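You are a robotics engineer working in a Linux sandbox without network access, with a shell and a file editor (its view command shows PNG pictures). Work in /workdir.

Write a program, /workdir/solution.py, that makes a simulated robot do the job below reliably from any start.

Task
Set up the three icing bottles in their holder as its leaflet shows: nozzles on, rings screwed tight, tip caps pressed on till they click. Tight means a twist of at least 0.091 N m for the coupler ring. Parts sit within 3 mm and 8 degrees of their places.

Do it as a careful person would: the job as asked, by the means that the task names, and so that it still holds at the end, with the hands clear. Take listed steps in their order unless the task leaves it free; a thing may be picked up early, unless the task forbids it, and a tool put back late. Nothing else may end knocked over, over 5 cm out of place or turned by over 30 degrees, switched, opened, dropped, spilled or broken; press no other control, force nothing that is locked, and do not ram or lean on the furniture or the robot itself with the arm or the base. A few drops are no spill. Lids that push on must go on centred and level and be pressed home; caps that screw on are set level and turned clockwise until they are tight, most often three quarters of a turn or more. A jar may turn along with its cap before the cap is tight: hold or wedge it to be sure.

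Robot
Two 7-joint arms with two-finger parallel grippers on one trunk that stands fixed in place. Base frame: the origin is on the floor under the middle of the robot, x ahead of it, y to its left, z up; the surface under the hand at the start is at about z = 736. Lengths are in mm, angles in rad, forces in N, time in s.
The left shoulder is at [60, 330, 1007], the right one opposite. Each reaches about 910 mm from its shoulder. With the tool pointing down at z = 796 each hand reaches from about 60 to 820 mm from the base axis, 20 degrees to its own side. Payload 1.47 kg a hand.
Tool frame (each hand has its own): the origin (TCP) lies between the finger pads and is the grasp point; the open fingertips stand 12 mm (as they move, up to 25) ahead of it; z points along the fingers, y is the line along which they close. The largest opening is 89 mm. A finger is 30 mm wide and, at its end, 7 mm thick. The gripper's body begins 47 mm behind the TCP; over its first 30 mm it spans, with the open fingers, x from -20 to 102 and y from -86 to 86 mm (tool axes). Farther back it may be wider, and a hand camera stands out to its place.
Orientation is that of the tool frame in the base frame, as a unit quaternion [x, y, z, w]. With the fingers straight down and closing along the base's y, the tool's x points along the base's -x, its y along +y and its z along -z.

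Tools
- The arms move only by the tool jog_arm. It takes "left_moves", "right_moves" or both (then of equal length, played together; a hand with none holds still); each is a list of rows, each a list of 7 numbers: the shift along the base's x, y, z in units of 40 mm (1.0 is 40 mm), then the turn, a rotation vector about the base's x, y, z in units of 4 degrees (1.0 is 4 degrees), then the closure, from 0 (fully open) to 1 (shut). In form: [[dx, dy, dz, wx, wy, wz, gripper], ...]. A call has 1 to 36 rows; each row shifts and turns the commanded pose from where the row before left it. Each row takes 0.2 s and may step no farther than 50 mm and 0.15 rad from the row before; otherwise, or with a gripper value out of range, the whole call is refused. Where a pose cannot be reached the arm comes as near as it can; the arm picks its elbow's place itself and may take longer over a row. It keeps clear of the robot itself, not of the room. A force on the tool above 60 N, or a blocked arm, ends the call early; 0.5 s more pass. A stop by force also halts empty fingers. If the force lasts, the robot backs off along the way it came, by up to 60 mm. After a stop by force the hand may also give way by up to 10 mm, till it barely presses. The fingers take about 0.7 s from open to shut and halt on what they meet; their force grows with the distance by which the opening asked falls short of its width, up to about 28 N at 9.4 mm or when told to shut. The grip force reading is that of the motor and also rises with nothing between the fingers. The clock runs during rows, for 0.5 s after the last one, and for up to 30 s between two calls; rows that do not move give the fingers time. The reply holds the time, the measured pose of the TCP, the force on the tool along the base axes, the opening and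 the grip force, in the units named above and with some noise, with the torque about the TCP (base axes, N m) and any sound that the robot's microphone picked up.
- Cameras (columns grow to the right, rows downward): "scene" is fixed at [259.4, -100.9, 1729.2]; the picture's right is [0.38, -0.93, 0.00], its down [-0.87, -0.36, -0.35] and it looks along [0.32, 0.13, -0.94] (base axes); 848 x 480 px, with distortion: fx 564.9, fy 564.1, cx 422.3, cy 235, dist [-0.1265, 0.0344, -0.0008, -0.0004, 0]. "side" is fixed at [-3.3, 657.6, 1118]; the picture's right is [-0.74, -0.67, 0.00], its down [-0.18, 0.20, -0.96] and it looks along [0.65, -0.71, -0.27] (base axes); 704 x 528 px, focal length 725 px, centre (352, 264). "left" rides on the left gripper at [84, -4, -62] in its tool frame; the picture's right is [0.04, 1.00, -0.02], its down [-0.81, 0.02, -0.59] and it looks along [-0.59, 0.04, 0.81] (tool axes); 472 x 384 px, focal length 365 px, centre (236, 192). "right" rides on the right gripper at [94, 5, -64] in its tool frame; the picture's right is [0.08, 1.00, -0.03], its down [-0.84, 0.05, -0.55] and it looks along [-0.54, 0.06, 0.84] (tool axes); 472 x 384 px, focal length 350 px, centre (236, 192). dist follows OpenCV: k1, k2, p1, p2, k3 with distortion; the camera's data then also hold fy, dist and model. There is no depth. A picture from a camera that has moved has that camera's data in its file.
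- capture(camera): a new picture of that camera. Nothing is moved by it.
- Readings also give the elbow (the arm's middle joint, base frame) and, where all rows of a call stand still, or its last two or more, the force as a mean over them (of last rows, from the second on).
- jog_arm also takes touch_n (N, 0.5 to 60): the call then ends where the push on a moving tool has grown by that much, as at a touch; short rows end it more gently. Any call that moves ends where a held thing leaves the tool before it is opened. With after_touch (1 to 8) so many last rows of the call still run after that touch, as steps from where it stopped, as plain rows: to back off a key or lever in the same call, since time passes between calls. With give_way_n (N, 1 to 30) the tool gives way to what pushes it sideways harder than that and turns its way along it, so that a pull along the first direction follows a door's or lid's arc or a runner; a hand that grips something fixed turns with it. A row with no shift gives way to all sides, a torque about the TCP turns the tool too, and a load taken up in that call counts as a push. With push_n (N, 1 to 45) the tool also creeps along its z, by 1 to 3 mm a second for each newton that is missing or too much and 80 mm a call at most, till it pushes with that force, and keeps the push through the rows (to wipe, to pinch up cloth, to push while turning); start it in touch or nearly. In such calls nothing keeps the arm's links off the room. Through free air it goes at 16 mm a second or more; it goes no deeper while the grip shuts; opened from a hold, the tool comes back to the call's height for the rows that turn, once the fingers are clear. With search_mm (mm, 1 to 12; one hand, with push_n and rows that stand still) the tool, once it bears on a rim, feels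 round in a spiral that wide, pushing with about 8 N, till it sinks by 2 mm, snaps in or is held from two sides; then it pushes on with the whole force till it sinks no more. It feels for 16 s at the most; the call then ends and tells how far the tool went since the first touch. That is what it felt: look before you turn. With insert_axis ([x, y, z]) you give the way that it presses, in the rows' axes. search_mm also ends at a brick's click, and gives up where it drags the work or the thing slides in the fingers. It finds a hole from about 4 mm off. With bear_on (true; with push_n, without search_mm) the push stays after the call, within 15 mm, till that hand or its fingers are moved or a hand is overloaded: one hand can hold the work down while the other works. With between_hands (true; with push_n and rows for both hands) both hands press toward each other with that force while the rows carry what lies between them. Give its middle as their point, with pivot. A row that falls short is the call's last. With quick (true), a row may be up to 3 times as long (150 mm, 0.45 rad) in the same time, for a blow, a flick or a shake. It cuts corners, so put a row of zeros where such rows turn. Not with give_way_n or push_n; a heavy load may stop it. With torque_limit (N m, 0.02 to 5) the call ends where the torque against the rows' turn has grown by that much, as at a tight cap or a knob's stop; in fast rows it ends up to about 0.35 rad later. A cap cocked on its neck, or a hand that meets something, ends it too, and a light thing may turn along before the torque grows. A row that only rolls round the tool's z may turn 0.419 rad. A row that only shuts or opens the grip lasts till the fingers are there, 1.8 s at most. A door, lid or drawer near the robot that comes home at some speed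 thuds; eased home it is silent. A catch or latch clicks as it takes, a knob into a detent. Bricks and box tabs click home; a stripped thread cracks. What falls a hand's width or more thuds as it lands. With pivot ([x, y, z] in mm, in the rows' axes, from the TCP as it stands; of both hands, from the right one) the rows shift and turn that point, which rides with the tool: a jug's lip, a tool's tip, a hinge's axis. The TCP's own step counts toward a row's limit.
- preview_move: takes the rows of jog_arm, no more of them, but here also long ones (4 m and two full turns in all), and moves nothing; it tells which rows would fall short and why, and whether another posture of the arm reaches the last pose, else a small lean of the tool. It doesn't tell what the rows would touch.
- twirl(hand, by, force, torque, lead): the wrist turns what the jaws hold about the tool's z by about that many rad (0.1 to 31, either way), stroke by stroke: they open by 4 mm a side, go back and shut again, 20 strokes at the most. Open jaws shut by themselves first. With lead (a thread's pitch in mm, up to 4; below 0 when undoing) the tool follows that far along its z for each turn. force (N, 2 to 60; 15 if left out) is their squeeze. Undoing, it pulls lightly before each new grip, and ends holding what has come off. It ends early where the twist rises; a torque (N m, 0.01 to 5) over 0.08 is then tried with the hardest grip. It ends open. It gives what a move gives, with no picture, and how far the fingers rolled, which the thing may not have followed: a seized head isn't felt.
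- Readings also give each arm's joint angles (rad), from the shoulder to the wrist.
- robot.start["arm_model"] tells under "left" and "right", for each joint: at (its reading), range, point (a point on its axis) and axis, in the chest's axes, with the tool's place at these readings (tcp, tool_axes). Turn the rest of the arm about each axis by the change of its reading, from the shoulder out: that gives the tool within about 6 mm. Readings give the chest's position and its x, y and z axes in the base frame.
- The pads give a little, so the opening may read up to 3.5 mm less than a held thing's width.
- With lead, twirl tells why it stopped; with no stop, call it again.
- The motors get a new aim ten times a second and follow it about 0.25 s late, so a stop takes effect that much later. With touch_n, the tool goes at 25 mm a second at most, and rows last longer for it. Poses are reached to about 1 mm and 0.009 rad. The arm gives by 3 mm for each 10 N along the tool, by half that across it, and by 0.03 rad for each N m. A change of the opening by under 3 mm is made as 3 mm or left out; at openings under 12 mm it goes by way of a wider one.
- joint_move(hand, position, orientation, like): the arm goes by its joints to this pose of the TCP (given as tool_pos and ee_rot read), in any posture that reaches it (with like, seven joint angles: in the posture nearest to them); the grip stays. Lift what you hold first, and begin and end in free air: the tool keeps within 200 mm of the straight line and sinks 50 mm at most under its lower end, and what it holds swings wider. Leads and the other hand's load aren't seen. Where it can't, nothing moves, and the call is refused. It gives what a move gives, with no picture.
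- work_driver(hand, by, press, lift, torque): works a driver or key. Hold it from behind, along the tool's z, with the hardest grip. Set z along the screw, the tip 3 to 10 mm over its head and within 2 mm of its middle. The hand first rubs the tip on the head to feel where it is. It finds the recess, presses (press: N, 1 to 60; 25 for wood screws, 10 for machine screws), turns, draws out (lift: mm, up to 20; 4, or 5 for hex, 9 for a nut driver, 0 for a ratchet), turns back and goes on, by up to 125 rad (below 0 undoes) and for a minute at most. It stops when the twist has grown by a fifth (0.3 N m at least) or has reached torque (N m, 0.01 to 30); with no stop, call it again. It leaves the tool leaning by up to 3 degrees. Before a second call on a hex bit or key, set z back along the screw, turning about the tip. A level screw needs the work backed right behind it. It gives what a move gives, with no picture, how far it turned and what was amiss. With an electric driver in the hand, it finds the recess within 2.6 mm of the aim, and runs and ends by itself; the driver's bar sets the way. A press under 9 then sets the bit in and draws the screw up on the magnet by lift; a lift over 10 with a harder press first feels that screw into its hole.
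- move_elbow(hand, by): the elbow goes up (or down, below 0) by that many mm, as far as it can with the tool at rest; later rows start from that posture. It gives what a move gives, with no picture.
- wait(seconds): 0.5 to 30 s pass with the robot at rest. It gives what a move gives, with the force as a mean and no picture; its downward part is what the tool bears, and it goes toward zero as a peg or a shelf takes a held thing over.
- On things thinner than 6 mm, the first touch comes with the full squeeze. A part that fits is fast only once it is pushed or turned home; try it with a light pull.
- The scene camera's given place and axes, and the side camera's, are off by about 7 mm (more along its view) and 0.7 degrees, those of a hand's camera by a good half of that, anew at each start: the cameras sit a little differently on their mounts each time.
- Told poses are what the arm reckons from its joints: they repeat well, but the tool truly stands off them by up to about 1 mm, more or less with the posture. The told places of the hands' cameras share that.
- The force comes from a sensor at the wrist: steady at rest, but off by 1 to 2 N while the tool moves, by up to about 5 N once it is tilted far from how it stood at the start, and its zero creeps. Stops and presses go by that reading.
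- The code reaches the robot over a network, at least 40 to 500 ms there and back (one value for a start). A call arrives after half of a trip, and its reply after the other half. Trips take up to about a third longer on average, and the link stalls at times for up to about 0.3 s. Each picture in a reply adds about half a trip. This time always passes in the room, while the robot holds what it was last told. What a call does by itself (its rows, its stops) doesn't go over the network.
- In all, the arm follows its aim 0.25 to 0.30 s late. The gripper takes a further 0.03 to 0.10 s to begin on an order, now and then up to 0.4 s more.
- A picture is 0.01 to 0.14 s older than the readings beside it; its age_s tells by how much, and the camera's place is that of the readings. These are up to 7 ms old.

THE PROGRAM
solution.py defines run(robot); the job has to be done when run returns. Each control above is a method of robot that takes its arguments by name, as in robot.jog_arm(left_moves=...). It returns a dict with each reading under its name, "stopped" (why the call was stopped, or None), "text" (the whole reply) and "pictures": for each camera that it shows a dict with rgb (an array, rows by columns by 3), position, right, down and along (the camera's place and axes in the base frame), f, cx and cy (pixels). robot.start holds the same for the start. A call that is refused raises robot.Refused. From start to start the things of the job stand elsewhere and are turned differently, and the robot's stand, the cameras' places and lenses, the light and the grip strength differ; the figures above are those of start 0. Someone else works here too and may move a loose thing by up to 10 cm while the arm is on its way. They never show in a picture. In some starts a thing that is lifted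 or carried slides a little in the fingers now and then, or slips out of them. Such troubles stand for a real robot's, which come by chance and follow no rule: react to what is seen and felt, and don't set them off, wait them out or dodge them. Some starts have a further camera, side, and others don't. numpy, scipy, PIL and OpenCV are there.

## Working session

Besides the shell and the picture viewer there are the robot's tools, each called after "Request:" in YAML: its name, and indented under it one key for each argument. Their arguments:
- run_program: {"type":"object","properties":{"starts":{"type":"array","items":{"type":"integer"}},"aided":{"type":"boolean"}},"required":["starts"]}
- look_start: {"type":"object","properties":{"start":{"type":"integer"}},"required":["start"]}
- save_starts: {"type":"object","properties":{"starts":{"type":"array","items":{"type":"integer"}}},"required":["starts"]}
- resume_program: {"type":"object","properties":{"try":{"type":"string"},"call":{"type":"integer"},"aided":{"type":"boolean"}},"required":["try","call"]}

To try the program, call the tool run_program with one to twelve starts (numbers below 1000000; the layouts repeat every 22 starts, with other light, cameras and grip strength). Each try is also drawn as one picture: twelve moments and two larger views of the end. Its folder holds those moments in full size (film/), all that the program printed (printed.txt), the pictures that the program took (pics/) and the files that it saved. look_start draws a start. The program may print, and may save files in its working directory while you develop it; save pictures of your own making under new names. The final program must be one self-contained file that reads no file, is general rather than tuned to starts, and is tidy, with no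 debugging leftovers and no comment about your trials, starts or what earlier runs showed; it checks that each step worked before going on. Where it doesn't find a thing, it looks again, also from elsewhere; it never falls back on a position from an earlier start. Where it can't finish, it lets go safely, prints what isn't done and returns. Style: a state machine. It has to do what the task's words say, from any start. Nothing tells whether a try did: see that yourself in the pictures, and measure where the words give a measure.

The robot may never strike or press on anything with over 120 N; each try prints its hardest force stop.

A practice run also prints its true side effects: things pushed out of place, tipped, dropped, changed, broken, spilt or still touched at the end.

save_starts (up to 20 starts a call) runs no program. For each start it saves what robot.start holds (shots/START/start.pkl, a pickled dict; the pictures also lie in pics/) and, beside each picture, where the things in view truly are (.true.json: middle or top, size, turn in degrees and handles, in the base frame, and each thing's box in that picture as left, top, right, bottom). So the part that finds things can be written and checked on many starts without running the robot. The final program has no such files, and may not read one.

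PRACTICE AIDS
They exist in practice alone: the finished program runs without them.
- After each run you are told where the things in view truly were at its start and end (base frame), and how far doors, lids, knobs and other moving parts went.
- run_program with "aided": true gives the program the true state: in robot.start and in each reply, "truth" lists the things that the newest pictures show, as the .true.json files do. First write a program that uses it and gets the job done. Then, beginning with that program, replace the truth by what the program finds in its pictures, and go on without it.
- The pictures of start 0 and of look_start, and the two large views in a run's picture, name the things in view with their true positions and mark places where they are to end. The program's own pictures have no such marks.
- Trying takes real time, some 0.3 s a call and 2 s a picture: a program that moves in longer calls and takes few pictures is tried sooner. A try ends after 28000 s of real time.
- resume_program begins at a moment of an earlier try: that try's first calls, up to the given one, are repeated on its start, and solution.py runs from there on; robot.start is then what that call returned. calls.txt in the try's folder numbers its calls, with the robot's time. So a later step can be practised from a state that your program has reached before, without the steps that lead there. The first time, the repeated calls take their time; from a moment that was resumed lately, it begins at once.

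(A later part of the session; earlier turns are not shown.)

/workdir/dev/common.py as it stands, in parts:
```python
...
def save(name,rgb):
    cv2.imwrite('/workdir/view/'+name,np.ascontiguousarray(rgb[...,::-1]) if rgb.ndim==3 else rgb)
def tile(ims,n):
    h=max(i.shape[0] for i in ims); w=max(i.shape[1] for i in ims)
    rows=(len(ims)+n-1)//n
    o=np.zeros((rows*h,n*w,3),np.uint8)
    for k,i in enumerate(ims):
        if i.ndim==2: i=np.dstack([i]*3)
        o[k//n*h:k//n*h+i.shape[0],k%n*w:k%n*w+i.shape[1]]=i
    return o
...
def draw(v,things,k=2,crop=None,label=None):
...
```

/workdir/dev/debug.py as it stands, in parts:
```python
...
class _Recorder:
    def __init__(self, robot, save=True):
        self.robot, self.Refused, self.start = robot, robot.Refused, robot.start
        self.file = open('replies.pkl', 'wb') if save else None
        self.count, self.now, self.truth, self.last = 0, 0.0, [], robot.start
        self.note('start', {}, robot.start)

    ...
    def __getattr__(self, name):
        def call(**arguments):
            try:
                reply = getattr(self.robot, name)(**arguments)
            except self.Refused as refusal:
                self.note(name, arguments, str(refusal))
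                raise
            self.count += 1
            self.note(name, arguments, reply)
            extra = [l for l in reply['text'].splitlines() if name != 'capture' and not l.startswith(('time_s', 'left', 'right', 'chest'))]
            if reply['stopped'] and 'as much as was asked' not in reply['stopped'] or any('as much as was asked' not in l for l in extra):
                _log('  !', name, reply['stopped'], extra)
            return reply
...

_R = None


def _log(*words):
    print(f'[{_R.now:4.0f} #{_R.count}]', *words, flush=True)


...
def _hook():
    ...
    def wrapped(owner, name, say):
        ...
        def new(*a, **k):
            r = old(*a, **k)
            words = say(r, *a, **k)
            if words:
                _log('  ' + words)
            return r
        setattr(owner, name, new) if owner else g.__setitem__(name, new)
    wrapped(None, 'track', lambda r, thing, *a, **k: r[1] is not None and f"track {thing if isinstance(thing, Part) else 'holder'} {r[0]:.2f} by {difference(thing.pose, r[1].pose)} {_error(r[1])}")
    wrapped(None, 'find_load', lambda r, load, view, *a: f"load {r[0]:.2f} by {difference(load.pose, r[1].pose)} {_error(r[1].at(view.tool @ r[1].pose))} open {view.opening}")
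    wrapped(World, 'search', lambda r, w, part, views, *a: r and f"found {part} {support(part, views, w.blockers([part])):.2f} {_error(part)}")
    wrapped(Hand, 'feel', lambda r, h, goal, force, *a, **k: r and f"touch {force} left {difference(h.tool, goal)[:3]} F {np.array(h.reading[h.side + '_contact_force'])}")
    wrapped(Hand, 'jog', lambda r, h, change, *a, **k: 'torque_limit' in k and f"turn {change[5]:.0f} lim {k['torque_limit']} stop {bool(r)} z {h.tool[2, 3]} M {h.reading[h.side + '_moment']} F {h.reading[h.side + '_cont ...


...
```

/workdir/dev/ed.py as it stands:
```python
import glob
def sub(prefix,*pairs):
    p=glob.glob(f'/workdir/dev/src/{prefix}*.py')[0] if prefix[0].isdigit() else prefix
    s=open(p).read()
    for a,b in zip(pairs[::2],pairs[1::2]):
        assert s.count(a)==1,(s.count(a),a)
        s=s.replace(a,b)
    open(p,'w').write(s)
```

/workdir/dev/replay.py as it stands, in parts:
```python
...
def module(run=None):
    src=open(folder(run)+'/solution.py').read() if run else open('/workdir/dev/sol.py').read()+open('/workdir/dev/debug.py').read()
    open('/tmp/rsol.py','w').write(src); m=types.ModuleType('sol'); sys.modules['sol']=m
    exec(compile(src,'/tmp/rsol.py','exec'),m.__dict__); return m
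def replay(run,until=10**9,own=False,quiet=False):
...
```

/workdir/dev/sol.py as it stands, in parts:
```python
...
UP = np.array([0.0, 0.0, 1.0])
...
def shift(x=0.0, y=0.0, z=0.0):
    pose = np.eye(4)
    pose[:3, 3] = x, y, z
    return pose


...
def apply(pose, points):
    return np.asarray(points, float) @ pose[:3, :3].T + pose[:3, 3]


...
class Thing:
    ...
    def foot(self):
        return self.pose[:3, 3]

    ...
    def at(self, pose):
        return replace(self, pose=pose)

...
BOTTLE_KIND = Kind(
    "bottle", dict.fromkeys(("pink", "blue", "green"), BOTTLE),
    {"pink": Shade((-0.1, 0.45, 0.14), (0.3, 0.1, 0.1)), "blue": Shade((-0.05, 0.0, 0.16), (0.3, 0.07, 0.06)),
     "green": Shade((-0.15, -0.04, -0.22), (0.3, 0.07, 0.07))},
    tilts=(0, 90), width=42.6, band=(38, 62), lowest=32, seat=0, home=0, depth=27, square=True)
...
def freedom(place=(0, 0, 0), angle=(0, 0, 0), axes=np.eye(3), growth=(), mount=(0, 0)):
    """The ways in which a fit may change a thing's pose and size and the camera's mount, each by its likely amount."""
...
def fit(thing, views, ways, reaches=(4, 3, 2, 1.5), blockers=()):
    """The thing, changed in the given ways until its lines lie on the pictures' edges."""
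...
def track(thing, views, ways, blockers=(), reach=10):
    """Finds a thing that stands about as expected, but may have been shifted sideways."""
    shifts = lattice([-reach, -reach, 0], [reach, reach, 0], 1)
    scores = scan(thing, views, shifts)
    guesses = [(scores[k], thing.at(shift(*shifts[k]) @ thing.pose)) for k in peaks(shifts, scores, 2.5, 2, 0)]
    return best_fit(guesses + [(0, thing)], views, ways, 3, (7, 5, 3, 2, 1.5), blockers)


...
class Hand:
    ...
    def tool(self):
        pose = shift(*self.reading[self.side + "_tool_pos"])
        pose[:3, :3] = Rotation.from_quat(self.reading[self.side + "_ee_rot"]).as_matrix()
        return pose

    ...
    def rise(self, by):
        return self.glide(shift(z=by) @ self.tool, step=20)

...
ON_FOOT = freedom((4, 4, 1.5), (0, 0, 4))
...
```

Request:
run_program:
  starts: [0]
  aided: true

```text
start 0: the program ran to its end; ended at 665 s after 372 calls; force stops 0; side effects: none; picture: runs/009_start0/film.png
truly, at the start (base frame, mm): bottle holder middle [547.0, -21.0, 753.0], turned -142.0 degrees; pink icing bottle middle [531.0, 194.0, 796.0], turned 135.0 degrees; star nozzle middle [689.0, -184.0, 761.0], turned -117.0 degrees; blue icing bottle middle [712.0, 188.0, 796.0], turned -172.0 degrees; writing nozzle middle [707.0, -290.0, 761.0], turned 79.0 degrees; green icing bottle middle [565.0, 377.0, 788.0], turned -110.0 degrees; leaf nozzle middle [654.0, -229.0, 761.0], turned 161.0 degrees; coupler ring middle [618.0, -188.0, 752.0], turned -77.0 degrees; pink tip cap middle [541.0, -308.0, 754.0], turned 12.0 degrees; coupler ring middle [554.0, -171.0, 752.0], turned -177.0 degrees; blue tip cap middle [530.0, -276.0, 754.0], turned -91.0 degrees; coupler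 ring middle [632.0, -312.0, 752.0], turned -106.0 degrees; green tip cap middle [553.0, -345.0, 754.0], turned -124.0 degrees; nozzle board middle [607.0, -235.0, 740.0], turned -76.0 degrees; tea towel middle [479.0, -566.0, 756.0], its own corners [[614.0, -557.0, 737.0], [544.0, -506.0, 737.0], [348.0, -615.0, 737.0], [447.0, -580.0, 764.0]], 21% lying open; bottle board middle [613.0, 250.0, 740.0], turned -81.0 degrees
truly, at the end (base frame, mm): bottle holder middle [547.0, -22.0, 753.0], turned -142.0 degrees; pink icing bottle middle [618.0, 23.0, 796.0], turned -143.0 degrees; star nozzle middle [618.0, 23.0, 856.0], turned -126.0 degrees; blue icing bottle middle [552.0, -28.0, 796.0], turned 126.0 degrees; writing nozzle middle [551.0, -28.0, 856.0], turned 154.0 degrees; green icing bottle middle [485.0, -79.0, 796.0], turned 127.0 degrees; leaf nozzle middle [486.0, -79.0, 856.0], turned 172.0 degrees; coupler ring middle [618.0, 23.0, 836.0], turned 37.0 degrees; pink tip cap middle [618.0, 23.0, 867.0], turned 98.0 degrees; coupler ring middle [552.0, -28.0, 836.0], turned -63.0 degrees; blue tip cap middle [551.0, -28.0, 867.0], turned -67.0 degrees; coupler ring middle [485.0, -79.0, 836.0], turned 20.0 degrees; green tip cap middle [486.0, -79.0, 867.0], turned -61.0 degrees; tea towel middle [479.0, -566.0, 756.0], its own corners [[614.0, -557.0, 737.0], [544.0, -506.0, 737.0], [348.0, -615.0, 737.0], [447.0, -580.0, 764.0]], 21% lying open; pink t-shirt middle [483.0, 606.0, 768.0], its own corners (two of the hem, then the upper outer ends) [[562.0, 609.0, 738.0], [490.0, 602.0, 737.0], [435.0, 705.0, 737.0], [536.0, 528.0, 737.0]], the middle of its top edge [399.0, 630.0, 741.0], 20% lying open
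[ 602 #328] CHECK
[ 602 #329]   track green cap 0.95 by [-2.9 -2.1 -0.4 -0.1 -0.8  0.2] err [-0.9 -1.3 -1.2] tilt 1/0
[ 602 #329] TAKE pink cap right lean 0 cost 2 socket 0 
[ 607 #332]   track pink cap 0.94 by [-0.1  0.7 -0.8  0.  -0.   0.5] err [-0.9  0.  -1.3] tilt 0/0
[ 611 #334]   track pink cap 0.90 by [ 0.2  0.   0.2  0.  -0.   0.4] err [-0.7  0.  -1.1] tilt 0/0
[ 615 #337] PUT_ON
[ 620 #341]   load 0.81 by [ 0.1  0.   0.  -0.   0.9 -0. ] err [-0.4 -1.5 -1.1] tilt 1/0 open 20.4
[ 620 #341]   track pink bottle 0.65 by [ 0.7 -1.1  0.3  0.   0.  -1.2] err [ 1.  -1.1  2.3] tilt 0/0
[ 622 #343]   load 0.79 by [-0.   0.1 -0.  -0.   0.2 -0. ] err [-0.7 -1.6 -0.7] tilt 1/0 open 20.4
[ 622 #343]   track pink bottle 0.66 by [ 0.1  0.1 -0.   0.   0.  -1.2] err [ 1.1 -1.   2.3] tilt 0/0
[ 625 #344]   touch 4 left [ 0.3 -0.3 -4.4] F [0.  0.4 0.8]
[ 627 #345]   ! jog_arm None ['heard: snap']
[ 631 #348] CHECK
[ 631 #349]   track pink cap 0.92 by [-2.8 -2.   0.1 -0.  -0.6 -0.2] err [ 0.2 -0.6 -0.1] tilt 1/0
[ 631 #349] TAKE blue cap right lean 0 cost 0 socket 1 
[ 635 #352]   track blue cap 0.98 by [-0.1 -0.2 -0.8  0.  -0.   0.5] err [-0.8 -0.7 -1.3] tilt 0/0
[ 639 #354]   track blue cap 0.97 by [-0.2  0.  -0.4  0.  -0.   1. ] err [-1.  -0.7 -1.7] tilt 0/0
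[ 642 #355]   touch 5 left [-0.6 -0.3  0.2] F [-0.5  0.   0.9]
[ 645 #358] PUT_ON
[ 651 #362]   load 0.80 by [ 0.2  0.1  0.2  0.   0.7 -0. ] err [ 0.1 -1.1 -0.4] tilt 1/1 open 19.9
[ 651 #362]   track blue bottle 0.66 by [ 0.1 -0.4  0.5  0.   0.  -2.7] err [ 0.6 -0.4  2. ] tilt 0/0
[ 652 #364]   load 0.76 by [-0.1  0.3 -0.2 -0.1  0.3 -0. ] err [-0.3 -1.1 -0.3] tilt 0/1 open 19.9
[ 652 #364]   track blue bottle 0.65 by [ 0.2  0.1 -0.   0.   0.  -2.7] err [ 0.7 -0.4  2. ] tilt 0/0
[ 655 #365]   touch 4 left [ 1.  -0.1 -5. ] F [0.3 0.4 1.2]
[ 658 #366]   ! jog_arm stopped in row 8 (right hand): the force on the tool changed by as much as was asked; the commanded pose now lies on the row's line, as far along as the tool got ['heard: snap', "stopped in row 8 (right hand): the force on the tool changed by as much as was asked; the commanded pose now lies on the row's line, as far along as the tool got"]
[ 658 #366]   touch 16 left [ -2.   -1.  -11.5] F [-0.1  0.1  1.1]
[ 661 #369] CHECK
[ 661 #370]   track blue cap 0.98 by [-2.8 -2.1 -0.2 -0.1 -0.1 -0.2] err [ 0.2 -1.3 -0.5] tilt 1/0
[ 661 #370] FINISH
Done: the three bottles stand in the holder with their nozzles, tight rings and clicked caps.
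[ 665 #372] END cpu 43
```

```bash
cd /workdir && head -175 runs/009_start0/printed.txt | cut -c1-190 | grep -v "as much as was"
```

```text
[   0 #0] OVERVIEW
[   7 #3] CALIBRATE
[  29 #15]   track holder 0.80 by [-0.7 10.   3.4  0.   0.   0.1] err [1.1 0.6 3.9] tilt 0/0
[  48 #28]   holder err [-0.5 -0.6 -0.2] tilt 0/0 0.999
[  48 #28] READ
[  59 #34] SEARCH
[  76 #44]   found blue bottle 0.90 err [-1.   0.3  0.1] tilt 0/0
[  76 #44]   found pink bottle 0.80 err [0.2 0.6 0.3] tilt 0/0
[  94 #50]   found green bottle 0.88 err [-1.1  0.8  0.1] tilt 0/0
[ 113 #58]   found blue cap 0.95 err [-0.7 -0.5 -0.6] tilt 0/0
[ 113 #58]   found green cap 0.88 err [-0.4 -0.2 -0.8] tilt 0/0
[ 113 #58]   found pink cap 0.83 err [-0.8 -0.7 -0.5] tilt 0/0
[ 113 #58]   found white ring 0.93 err [-0.2 -1.1 -0.1] tilt 0/0
[ 113 #58]   found white ring 0.88 err [ 0.3 -0.4 -0.5] tilt 0/0
[ 113 #58]   found white ring 0.89 err [ 0.6 -0.3 -0.5] tilt 0/0
[ 113 #58]   found black nozzle 0.90 err [-0.2 -0.3 -1. ] tilt 0/0
[ 113 #58]   found gold nozzle 0.82 err [ 0.  -0.7 -1.4] tilt 0/0
[ 113 #58]   found silver nozzle 0.83 err [-0.8 -0.5 -1.1] tilt 0/0
[ 113 #58]   search cpu 18
[ 113 #58] TAKE blue bottle left lean 0 cost 0 socket 1 
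[ 126 #64]   track blue bottle 0.95 by [ 0.2 -0.1  0.4  0.  -0.  -0. ] err [-0.8  0.2  0.5] tilt 0/0
[ 132 #66]   track blue bottle 0.75 by [ 0.  -0.2 -0.5  0.   0.  -0.8] err [-0.8  0.   0. ] tilt 0/0
[ 138 #69] PUT_ON
[ 142 #73]   load 0.60 by [-1.5  0.2  5.  -0.  -0.6  0.1] err [-1.3  0.6 -3.6] tilt 1/0 open 41.7
[ 142 #73]   track holder 0.73 by [-0.6  0.6 -0.   0.   0.   0.1] err [-1.  -0.  -0.3] tilt 0/0
[ 144 #75]   load 0.60 by [-0.   0.1 -0.1  0.1  0.2  0.1] err [-1.   0.7 -4.1] tilt 0/1 open 41.7
[ 144 #75]   track holder 0.65 by [ 0.  -0.1 -0.1  0.   0.  -0. ] err [-1.  -0.1 -0.4] tilt 0/0
[ 146 #76]   touch 6 left [ -0.2   0.2 -27.3] F [ 0.  -0.5 -2.1]
put_on: the blue bottle stopped 20 mm over its seat
[ 146 #76] RECOVER
[ 148 #77] PUT_ON
[ 149 #79]   load 0.60 by [-0.5 -0.2 -0.  -0.1 -0.3 -0.2] err [-1.1  1.4 -4.3] tilt 0/1 open 41.7
[ 149 #79]   track holder 0.76 by [ 0.3 -0.2 -0.   0.   0.   0. ] err [-0.7  0.7 -0.4] tilt 0/0
[ 151 #81]   load 0.61 by [ 0.2  0.  -0.1 -0.   0.2 -0. ] err [-1.4  1.5 -3.6] tilt 0/1 open 41.7
[ 151 #81]   track holder 0.68 by [ 0. -0. -0.  0.  0. -0.] err [-0.7  0.7 -0.4] tilt 0/0
[ 154 #82]   touch 6 left [ 0.7 -0.2 -4.6] F [ 0.  -0.3 -1.8]
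[ 158 #85] CHECK
[ 158 #86]   track blue bottle 0.62 by [ 1.3 -2.8  2.  -1.6 -0.7  1.2] err [-1.2 -0.3 -1.1] tilt 2/0
[ 158 #86] TAKE pink bottle left lean 0 cost 3 socket 0 
[ 162 #90]   track pink bottle 0.90 by [-0.9  0.1  0.1  0.   0.  -0. ] err [-0.7  0.6  0.4] tilt 0/0
[ 168 #92]   track pink bottle 0.82 by [ 0.1  0.1 -0.3 -0.   0.   0. ] err [-0.6  0.7  0.1] tilt 0/0
[ 171 #93]   touch 5 left [-0.2  0.  -1.2] F [-0.3 -0.4  1.1]
[ 174 #96] PUT_ON
[ 180 #100]   load 0.63 by [-0.6  0.3  3.9 -0.   0.6  0.3] err [-1.5 -1.5 -1.5] tilt 1/0 open 42.0
[ 180 #100]   track holder 0.47 by [ 0.4 -1.   0.2  0.   0.   0. ] err [-0.3 -0.4 -0.2] tilt 0/0
[ 181 #102]   load 0.63 by [ 0.6 -0.1  0.3  0.   0.1 -0. ] err [-1.  -0.9 -2.3] tilt 0/1 open 42.0
[ 181 #102]   track holder 0.41 by [ 0.1  0.2 -0.2  0.   0.   0. ] err [-0.2 -0.2 -0.4] tilt 0/0
[ 185 #103]   touch 6 left [-0.3  0.4 -6.1] F [ 0.1 -0.3  0.5]
[ 188 #106] CHECK
[ 188 #107]   track pink bottle 0.68 by [ 1.3  1.3  1.4  0.8 -0.6  0. ] err [ 0.4  0.5 -0.2] tilt 1/0
[ 188 #107] TAKE green bottle left lean 0 cost 6 socket 2 
[ 194 #111]   track green bottle 0.87 by [ 0.2 -0.6  0.7 -0.  -0.   0.5] err [-0.9  0.2  0.8] tilt 0/0
[ 200 #113]   track green bottle 0.81 by [ 0.2 -0.  -0.4  0.  -0.   0.1] err [-0.7  0.2  0.4] tilt 0/0
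[ 205 #116] PUT_ON
[ 212 #120]   load 0.62 by [-0.2  0.4  3.4 -0.2  1.1  0.1] err [ 1.   0.8 -2.3] tilt 1/0 open 42.0
[ 212 #120]   track holder 0.47 by [ 0.3  0.7 -0.   0.   0.  -0.1] err [ 0.1  0.5 -0.4] tilt 0/0
[ 214 #122]   load 0.62 by [-0.1  0.1 -0.1 -0.   0.   0.1] err [ 0.5  1.5 -2.2] tilt 0/1 open 42.0
[ 214 #122]   track holder 0.44 by [-0.   0.1 -0.1  0.   0.  -0. ] err [ 0.1  0.6 -0.5] tilt 0/0
[ 218 #123]   touch 6 left [ 0.1 -0.  -6.2] F [-0.5  0.1  1. ]
[ 221 #126] CHECK
[ 221 #127]   track green bottle 0.68 by [-1.3 -0.9  1.6 -0.3  1.   0.5] err [-0.2  0.2 -0.1] tilt 1/0
[ 221 #127] TAKE black nozzle right lean 0 cost 0 socket 2 
[ 232 #134]   track black nozzle 0.89 by [-0.4 -0.3 -0.1 -0.  -0.   0.2] err [-0.7 -0.7 -1.2] tilt 0/0
[ 236 #136]   track black nozzle 0.84 by [-0.   0.1  0.2  0.   0.   0.3] err [-0.7 -0.6 -1. ] tilt 0/0
[ 241 #139] PUT_ON
[ 246 #143]   load 0.64 by [ 0.3  0.   0.5  0.  -0.  -0. ] err [-0.3 -0.3  0. ] tilt 0/0 open 17.6
[ 246 #143]   track green bottle 0.74 by [ 0.3 -1.6  1.4  0.   0.  -0.4] err [ 0.7 -0.9  0.6] tilt 0/0
[ 248 #145]   load 0.62 by [-0.1  0.1  0.1 -0.1 -0.2 -0. ] err [-0.3 -0.4 -0.6] tilt 0/0 open 17.6
[ 248 #145]   track green bottle 0.66 by [0.3 0.1 0.9 0.  0.  0. ] err [ 1.  -0.8  1.5] tilt 0/0
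[ 250 #146]   touch 4 left [-0.3  0.2 -5.6] F [-0.4  0.2  0.7]
[ 254 #149] CHECK
[ 254 #150]   track black nozzle 0.66 by [-0.2 -0.3  0.  -1.7  0.2  0.1] err [ 0.1 -0.9 -0.6] tilt 2/0
[ 254 #150] TAKE gold nozzle right lean 0 cost 1 socket 0 
[ 258 #153]   track gold nozzle 0.78 by [-0.2 -0.7 -0.3 -0.   0.  -0.1] err [-0.2 -1.4 -1.8] tilt 0/0
[ 262 #155]   track gold nozzle 0.70 by [ 0.   0.3  0.9  0.   0.  -0.2] err [-0.1 -1.1 -0.8] tilt 0/0
[ 267 #158] PUT_ON
[ 271 #162]   load 0.60 by [ 0.2  0.3  0.3  0.  -0.   0. ] err [0.3 0.  0.5] tilt 0/1 open 17.1
[ 271 #162]   track pink bottle 0.77 by [ 1.5 -1.   2.2  0.   0.  -0.2] err [ 1.2 -0.1  1.4] tilt 0/0
[ 273 #164]   load 0.58 by [-0.2 -0.1 -0.1 -0.  -0.2 -0. ] err [ 0.4 -1.   0.2] tilt 0/0 open 17.1
[ 273 #164]   track pink bottle 0.75 by [0.1 0.2 0.5 0.  0.  0.1] err [1.4 0.  1.9] tilt 0/0
[ 276 #165]   touch 4 left [-0.3 -0.1 -5.6] F [-0.2  0.6  0.4]
[ 279 #168] CHECK
[ 279 #169]   track gold nozzle 0.51 by [-0.4 -0.5 -0.2 -0.1 -0.6 -0. ] err [ 0.1 -1.3 -0.4] tilt 1/0
[ 279 #169] TAKE silver nozzle right lean 0 cost 1 socket 1 
[ 283 #172]   track silver nozzle 0.78 by [-0.5  0.7 -0.1 -0.  -0.  -0.1] err [-1.3  0.2 -1.2] tilt 0/0
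[ 287 #174]   track silver nozzle 0.73 by [ 0.2  0.   0.3 -0.   0.  -0. ] err [-1.   0.2 -1. ] tilt 0/0
[ 292 #177] PUT_ON
[ 296 #181]   load 0.70 by [ 0.2  0.1  0.4  0.  -0.  -0. ] err [ 0.5 -0.9  0.1] tilt 1/0 open 17.6
[ 296 #181]   track blue bottle 0.75 by [ 0.7 -2.   1.9  0.   0.  -0.3] err [ 0.3 -1.2  1.1] tilt 0/0
[ 298 #183]   load 0.63 by [ 0.1 -0.2  0.1  0.   0.1  0. ] err [-0.3 -0.9 -0.8] tilt 0/0 open 17.6
[ 298 #183]   track blue bottle 0.73 by [ 0.2  0.3  0.6  0.   0.  -0.1] err [ 0.5 -1.   1.6] tilt 0/0
[ 301 #184]   touch 4 left [-0.2 -0.4 -5.8] F [-0.2  0.3  0.5]
[ 304 #187] CHECK
[ 304 #188]   track silver nozzle 0.62 by [-0.6 -0.8  0.1 -0.8  0.8 -0. ] err [ 0.4 -1.2 -0.2] tilt 1/0
[ 304 #188] TAKE white ring right lean 0 cost 0 socket 0 
[ 309 #192]   track white ring 0.94 by [-0.2  0.3  0.9 -0.  -0.  -0.1] err [ 0.2 -1.1  0.4] tilt 0/0
[ 313 #194]   track white ring 0.92 by [-0.3  0.  -0.5  0.   0.   0.4] err [-0.1 -1.1 -0.1] tilt 0/0
[ 318 #197] PUT_ON
[ 324 #201]   load 0.69 by [ 0.4 -0.   0.6 -0.1 -0.2 -0. ] err [ 0.3 -0.6 -0.1] tilt 0/1 open 31.6
[ 324 #201]   track pink bottle 0.72 by [ 0.1 -0.1  0.2  0.   0.  -0. ] err [ 1.4 -0.   2. ] tilt 0/0
[ 325 #203]   load 0.68 by [-0.1  0.2 -0.1 -0.  -0.  -0. ] err [ 0.1 -0.3 -0.9] tilt 0/0 open 31.6
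[ 325 #203]   track pink bottle 0.71 by [ 0.1  0.1 -0.   0.   0.   0. ] err [1.6 0.1 2. ] tilt 0/0
[ 329 #204]   touch 4 left [ 0.4 -0.  -4.8] F [0.4 0.7 0.5]
[ 333 #207] CHECK
[ 333 #208]   track white ring 0.65 by [-0.6 -1.2  0.4  0.3  0.4 -0. ] err [-0.3 -1.1  0.4] tilt 0/0
[ 333 #208] SCREW
[ 344 #214]   track pink bottle 0.66 by [-1.3  0.9 -0.   0.   0.   0.4] err [-0.7  1.   2. ] tilt 0/0
[ 358 #217]   turn -280 lim 0.08 stop False z 859.3 M [0.0, -0.04, 0.01] F [0.0, 0.7, 2.7] open 30.8
[ 376 #221]   turn -280 lim 0.08 stop False z 855.8 M [0.02, 0.01, 0.0] F [0.9, 0.9, 2.6] open 31.6
[ 388 #225]   ! jog_arm stopped in row 7 (left hand): the torque grew by the amount asked; the commanded pose is now the measured one ['stopped in row 7 (left hand): the torque grew by the a
[ 388 #225]   turn -280 lim 0.08 stop True z 858.1 M [0.03, -0.01, -0.05] F [-0.2, -0.1, 0.2] open 31.6
[ 394 #228]   ! jog_arm stopped in row 11 (left hand): the torque grew by the amount asked; the commanded pose is now the measured one ['stopped in row 11 (left hand): the torque grew by the
[ 394 #228]   turn -40 lim 0.17 stop True z 858.1 M [0.02, -0.01, -0.01] F [0.1, 0.0, 0.2] open 31.6
[ 396 #230] TAKE white ring right lean 0 cost 0 socket 1 
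[ 405 #235]   track white ring 0.92 by [ 0.1 -0.1  0.8 -0.   0.  -0.2] err [-0.3 -0.4  0.3] tilt 0/0
[ 409 #237]   track white ring 0.92 by [-0.1 -0.  -0.1 -0.   0.  -0.4] err [-0.4 -0.4  0.1] tilt 0/0
[ 413 #240] PUT_ON
[ 417 #244]   load 0.75 by [-0.2 -0.2  0.3 -0.   0.2  0. ] err [-0.3 -1.1 -0.1] tilt 0/0 open 30.8
[ 417 #244]   track blue bottle 0.72 by [ 0.1  0.1  0.2  0.   0.  -0.2] err [0.7 0.1 1.9] tilt 0/0
[ 419 #246]   load 0.71 by [-0.5  0.4 -0.3 -0.  -0.1  0. ] err [-0.3 -1.1 -0.4] tilt 0/0 open 30.8
[ 419 #246]   track blue bottle 0.69 by [ 0.1 -0.1 -0.1  0.   0.  -0.1] err [ 0.7 -0.   1.8] tilt 0/0
[ 423 #247]   touch 4 left [ 0.4  0.1 -5.3] F [0.2 0.7 0.3]
[ 426 #250] CHECK
[ 426 #251]   track white ring 0.64 by [ 0.5  0.2  0.3  0.3  0.1 -0.2] err [-0.1 -0.9  0.6] tilt 0/0
[ 426 #251] SCREW
[ 432 #254]   track blue bottle 0.52 by [-0.2  1.  -0.3  0.   0.  -0.5] err [-0.5 -0.   1.5] tilt 0/0
[ 447 #257]   turn -280 lim 0.08 stop False z 858.4 M [-0.1, 0.06, 0.02] F [-0.5, -1.6, 3.8] open 31.1
[ 465 #261]   turn -280 lim 0.08 stop False z 854.8 M [-0.05, -0.03, 0.0] F [-0.1, -0.4, 2.5] open 31.6
[ 477 #265]   ! jog_arm stopped in row 8 (right hand): the torque grew by the amount asked; the commanded pose is now the measured one ['stopped in row 8 (right hand): the torque grew by the
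[ 477 #265]   turn -280 lim 0.08 stop True z 857.2 M [-0.05, -0.03, -0.1] F [-0.4, -0.7, 0.5] open 30.8
[ 483 #268]   ! jog_arm stopped in row 10 (right hand): the torque grew by the amount asked; the commanded pose is now the measured one ['stopped in row 10 (right hand): the torque grew by t
[ 483 #268]   turn -40 lim 0.17 stop True z 857.0 M [-0.03, 0.01, 0.01] F [-0.1, 0.0, 0.2] open 30.8
[ 485 #270] TAKE white ring right lean 0 cost 0 socket 2 
[ 490 #273]   track white ring 0.91 by [ 0.5  0.4  0.5 -0.  -0.   0.5] err [-0.7 -0.7  0.5] tilt 0/0
[ 494 #275]   track white ring 0.90 by [-0.3 -0.1 -0.4 -0.   0.   0.1] err [-1.  -0.8  0.1] tilt 0/0
[ 499 #278] PUT_ON
[ 503 #282]   load 0.76 by [-0.3 -0.1 -0.1 -0.1 -0.4  0. ] err [-0.  -1.  -0.9] tilt 1/1 open 31.1
[ 503 #282]   track green bottle 0.52 by [-0.5 -0.2 -0.6  0.   0.   0.8] err [ 0.4 -1.   0.9] tilt 0/0
[ 505 #284]   load 0.77 by [-0.1  0.4  0.  -0.  -0.1  0. ] err [-0.3 -1.2 -1. ] tilt 0/1 open 31.1
[ 505 #284]   track green bottle 0.62 by [ 0.5  0.1  0.2  0.   0.  -0.1] err [ 1.  -0.9  1.1] tilt 0/0
[ 509 #285]   touch 4 left [ 0.2 -0.3 -5.7] F [0.5 0.2 0.6]
[ 512 #288] CHECK
[ 512 #289]   track white ring 0.58 by [ 0.1 -0.1  0.1  0.6  0.5  0.2] err [ 0.1 -0.8  0.1] tilt 1/0
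[ 512 #289] SCREW
[ 518 #292]   track green bottle 0.52 by [-0.1  0.6  0.   0.   0.  -0.8] err [-0.1 -0.3  1.2] tilt 0/0
[ 532 #295]   turn -280 lim 0.08 stop False z 858.2 M [-0.03, 0.02, 0.01] F [0.3, 0.3, 3.1] open 31.6
[ 550 #299]   turn -280 lim 0.08 stop False z 853.9 M [-0.06, 0.0, 0.01] F [-1.5, 0.3, 2.5] open 30.8
[ 562 #303]   ! jog_arm stopped in row 8 (right hand): the torque grew by the amount asked; the commanded pose is now the measured one ['stopped in row 8 (right hand): the torque grew by the
[ 562 #303]   turn -280 lim 0.08 stop True z 856.5 M [-0.08, -0.04, -0.09] F [-0.1, 0.8, -0.2] open 31.1
[ 568 #306]   ! jog_arm stopped in row 11 (right hand): the torque grew by the amount asked; the commanded pose is now the measured one ['stopped in row 11 (right hand): the torque grew by t
[ 568 #306]   turn -40 lim 0.17 stop True z 856.3 M [-0.04, -0.02, 0.0] F [-0.4, 0.5, 0.1] open 30.8
[ 570 #308] TAKE green cap right lean 0 cost 1 socket 2 
[ 577 #312]   track green cap 0.97 by [-0.3  0.4 -0.6 -0.  -0.   0.2] err [-1.7  0.3 -1.3] tilt 0/0
[ 582 #314]   track green cap 0.90 by [0.1 0.1 0.1 0.  0.  0.1] err [-1.6  0.4 -1.2] tilt 0/0
[ 586 #317] PUT_ON
[ 592 #321]   load 0.81 by [ 0.1  0.1 -0.  -0.   0.6 -0. ] err [-1.2 -0.7 -0.9] tilt 1/1 open 20.4
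[ 592 #321]   track green bottle 0.51 by [-0.5 -1.  -0.4  0.   0.  -0.1] err [ 0.4 -1.3  0.7] tilt 0/0
[ 594 #323]   load 0.81 by [ 0.1 -0.1  0.1  0.   0.3 -0. ] err [-1.3 -1.4 -1.4] tilt 0/1 open 20.4
[ 594 #323]   track green bottle 0.50 by [ 0.   0.1 -0.3  0.   0.  -0.3] err [ 0.5 -1.2  0.4] tilt 0/0
[ 596 #324]   touch 4 left [-0.5 -0.3 -5.8] F [-0.4  0.3  1.1]
[ 599 #325]   touch 16 left [ -1.9  -1.6 -11.8] F [-0.4 -0.3  1.3]
[ 602 #328] CHECK
[ 602 #329]   track green cap 0.95 by [-2.9 -2.1 -0.4 -0.1 -0.8  0.2] err [-0.9 -1.3 -1.2] tilt 1/0
[ 602 #329] TAKE pink cap right lean 0 cost 2 socket 0 
[ 607 #332]   track pink cap 0.94 by [-0.1  0.7 -0.8  0.  -0.   0.5] err [-0.9  0.  -1.3] tilt 0/0
[ 611 #334]   track pink cap 0.90 by [ 0.2  0.   0.2  0.  -0.   0.4] err [-0.7  0.  -1.1] tilt 0/0
[ 615 #337] PUT_ON
[ 620 #341]   load 0.81 by [ 0.1  0.   0.  -0.   0.9 -0. ] err [-0.4 -1.5 -1.1] tilt 1/0 open 20.4
[ 620 #341]   track pink bottle 0.65 by [ 0.7 -1.1  0.3  0.   0.  -1.2] err [ 1.  -1.1  2.3] tilt 0/0
[ 622 #343]   load 0.79 by [-0.   0.1 -0.  -0.   0.2 -0. ] err [-0.7 -1.6 -0.7] tilt 1/0 open 20.4
[ 622 #343]   track pink bottle 0.66 by [ 0.1  0.1 -0.   0.   0.  -1.2] err [ 1.1 -1.   2.3] tilt 0/0
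[ 625 #344]   touch 4 left [ 0.3 -0.3 -4.4] F [0.  0.4 0.8]
[ 627 #345]   ! jog_arm None ['heard: snap']
[ 631 #348] CHECK
```

View /workdir/runs/009_start0/film.png

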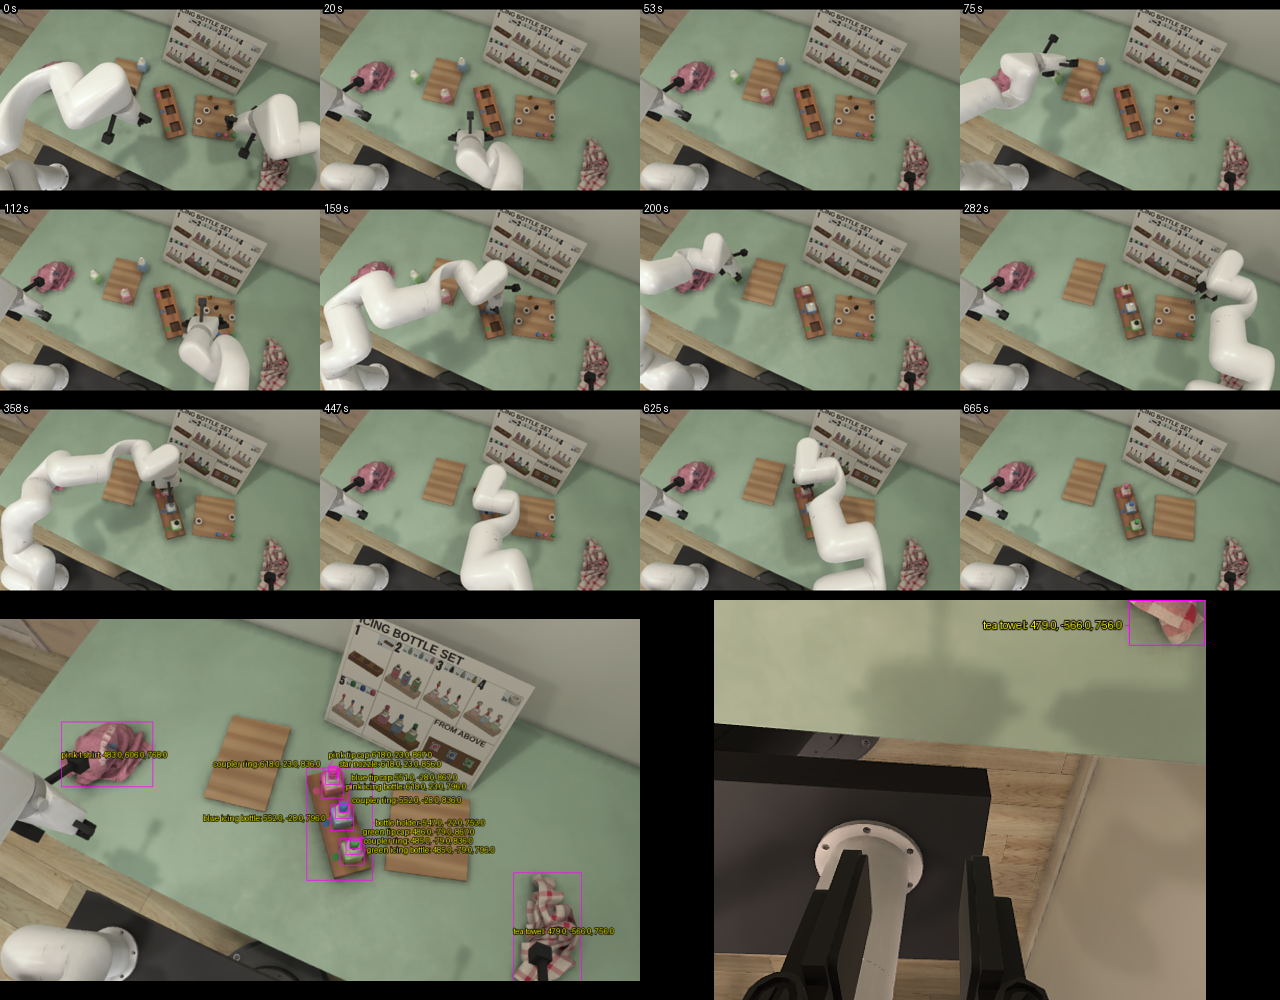

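```bash
cd /workdir/dev && python3 - <<'E'
import ed
ed.sub('debug.py',"    print(f'[{_R.now:4.0f} #{_R.count}]', *words, flush=True)","    _print(f'[{_R.now:.0f} #{_R.count}]', *words, flush=True, file=_R.text)\n\n\n_print = print\n\n\ndef print(*words):\n    _log('>>>', *words)\n    if _R.text:\n        _print(*words)",
"        self.count, self.now,","        self.text = open('log.txt', 'w') if save else None\n        self.count, self.now,",
"""            if reply['stopped'] and 'as much as was asked' not in reply['stopped'] or any('as much as was asked' not in l for l in extra):
                _log('  !', name, reply['stopped'], extra)""","""            extra = [l[:150] for l in extra if 'as much as was asked' not in l and 'by the amount asked' not in l]
            if extra:
                _log('  !', name, *extra)""",
"            words = say(r, *a, **k)\n","            words = say(r, *a, **k)\n            CALLS.append((_R.count, name, [replace(x) if isinstance(x, Thing) else list(x) if isinstance(x, list) else x for x in a], k, r, _R.truth)) if not _R.text else None\n",
"_R = None\n","_R, CALLS = None, []\n")
E
cat > t9.py <<'E'
from replay import *; from common import *
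m=replay('009_start0',200,quiet=True); globals().update({k:v for k,v in m.__dict__.items() if k[0]!='_' and k!='print'})
ims=[]
for n,name,a,k,r,T in m.CALLS:
    if name=='find_load' and n in(73,100):
        load,v=a; v.screens=v.screens[:2]; ims+=[draw(v,[load.at(v.tool@load.pose)],2,(apply(v.tool,[0,0,0]),150))]
    if name=='track' and n in(145,164):
        v=a[1][-1]; p=a[0]; t=[t for t in T if t['name']==p.colour+' icing bottle'][0]; p=p.at(shift(z=744.2-p.foot[2])@p.pose)
        p=fit(p,[v],freedom((4,4,0),(0,0,4)))
        ims+=[draw(v,[p],3,(p.middle+UP*20,100))]
save('a.png',tile(ims,2))
E
python3 t9.py
```

```text
end of record
```

View /workdir/view/a.png

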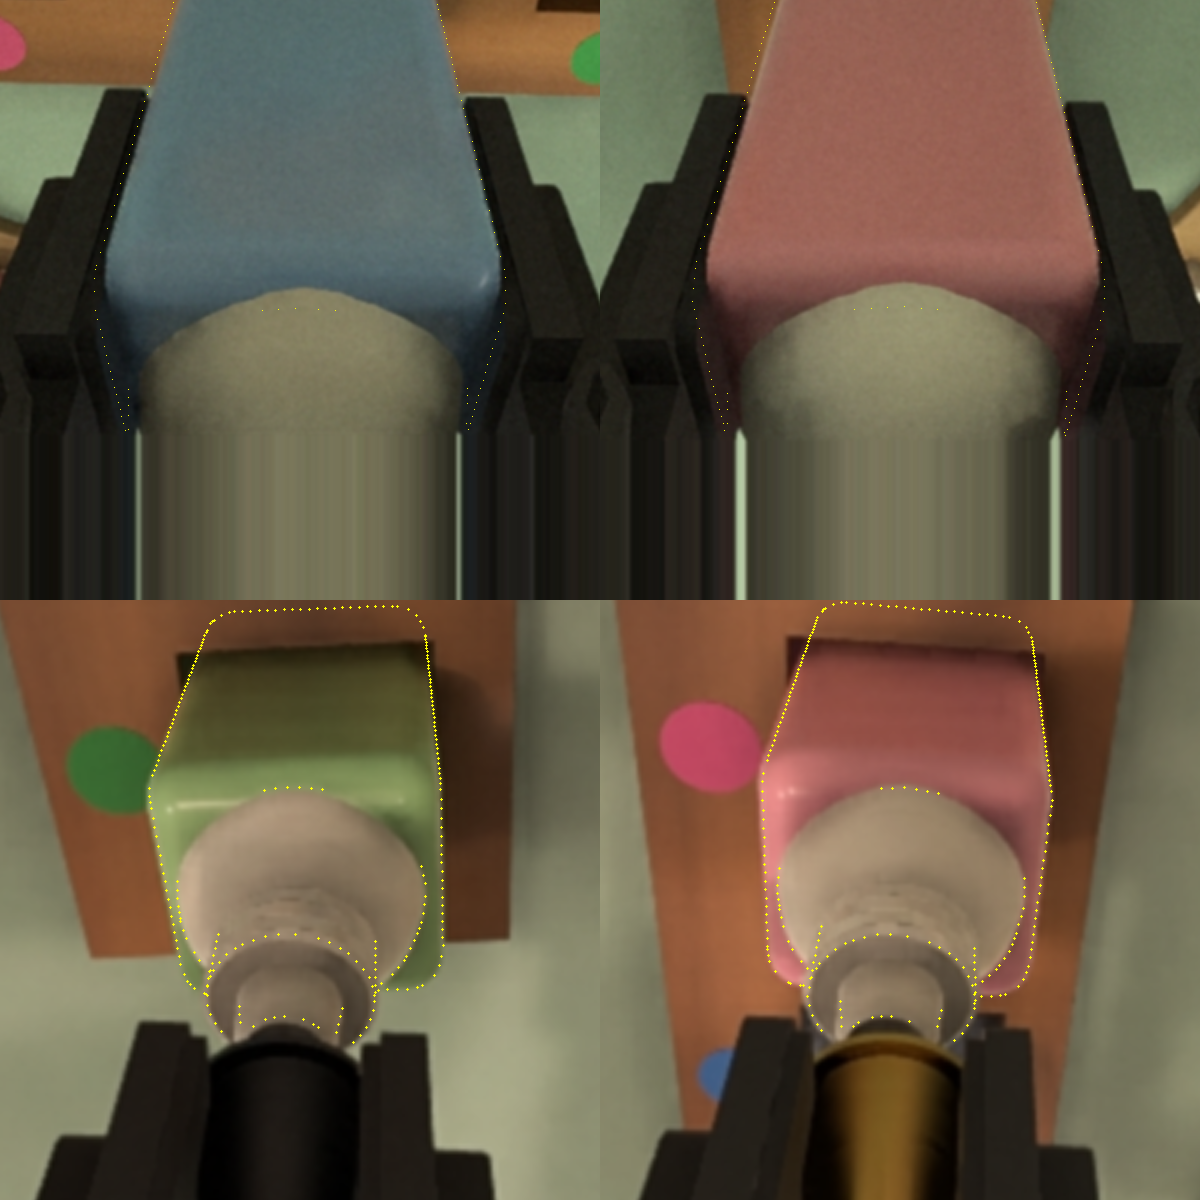

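```bash
cd /workdir/dev && python3 - <<'E'
import ed
ed.sub('70',"""        self.holding = True
        if hand.rise(45)""","""        self.holding = True
        plan.hold = shift(*(inv(hand.tool) @ goal)[:3, 3] * [1, 0, 1]) @ plan.hold
        if hand.rise(45)""",
"score, found = track(base, views, ON_FOOT, others)","score, found = track(base, views, freedom((4, 4, 0), (0, 0, 4)), others)",
"6 if kind is BOTTLE_KIND else 4","12 if kind is BOTTLE_KIND else 4")
ed.sub('40',"freedom((0.6, 0.4, 0.6), (0.7, 1.5, 0.7), axes)","freedom((0.6, 0.4, 0), (0.7, 1.5, 0.7), axes)")
E
python3 build.py debug
```

```text
(no output)
```

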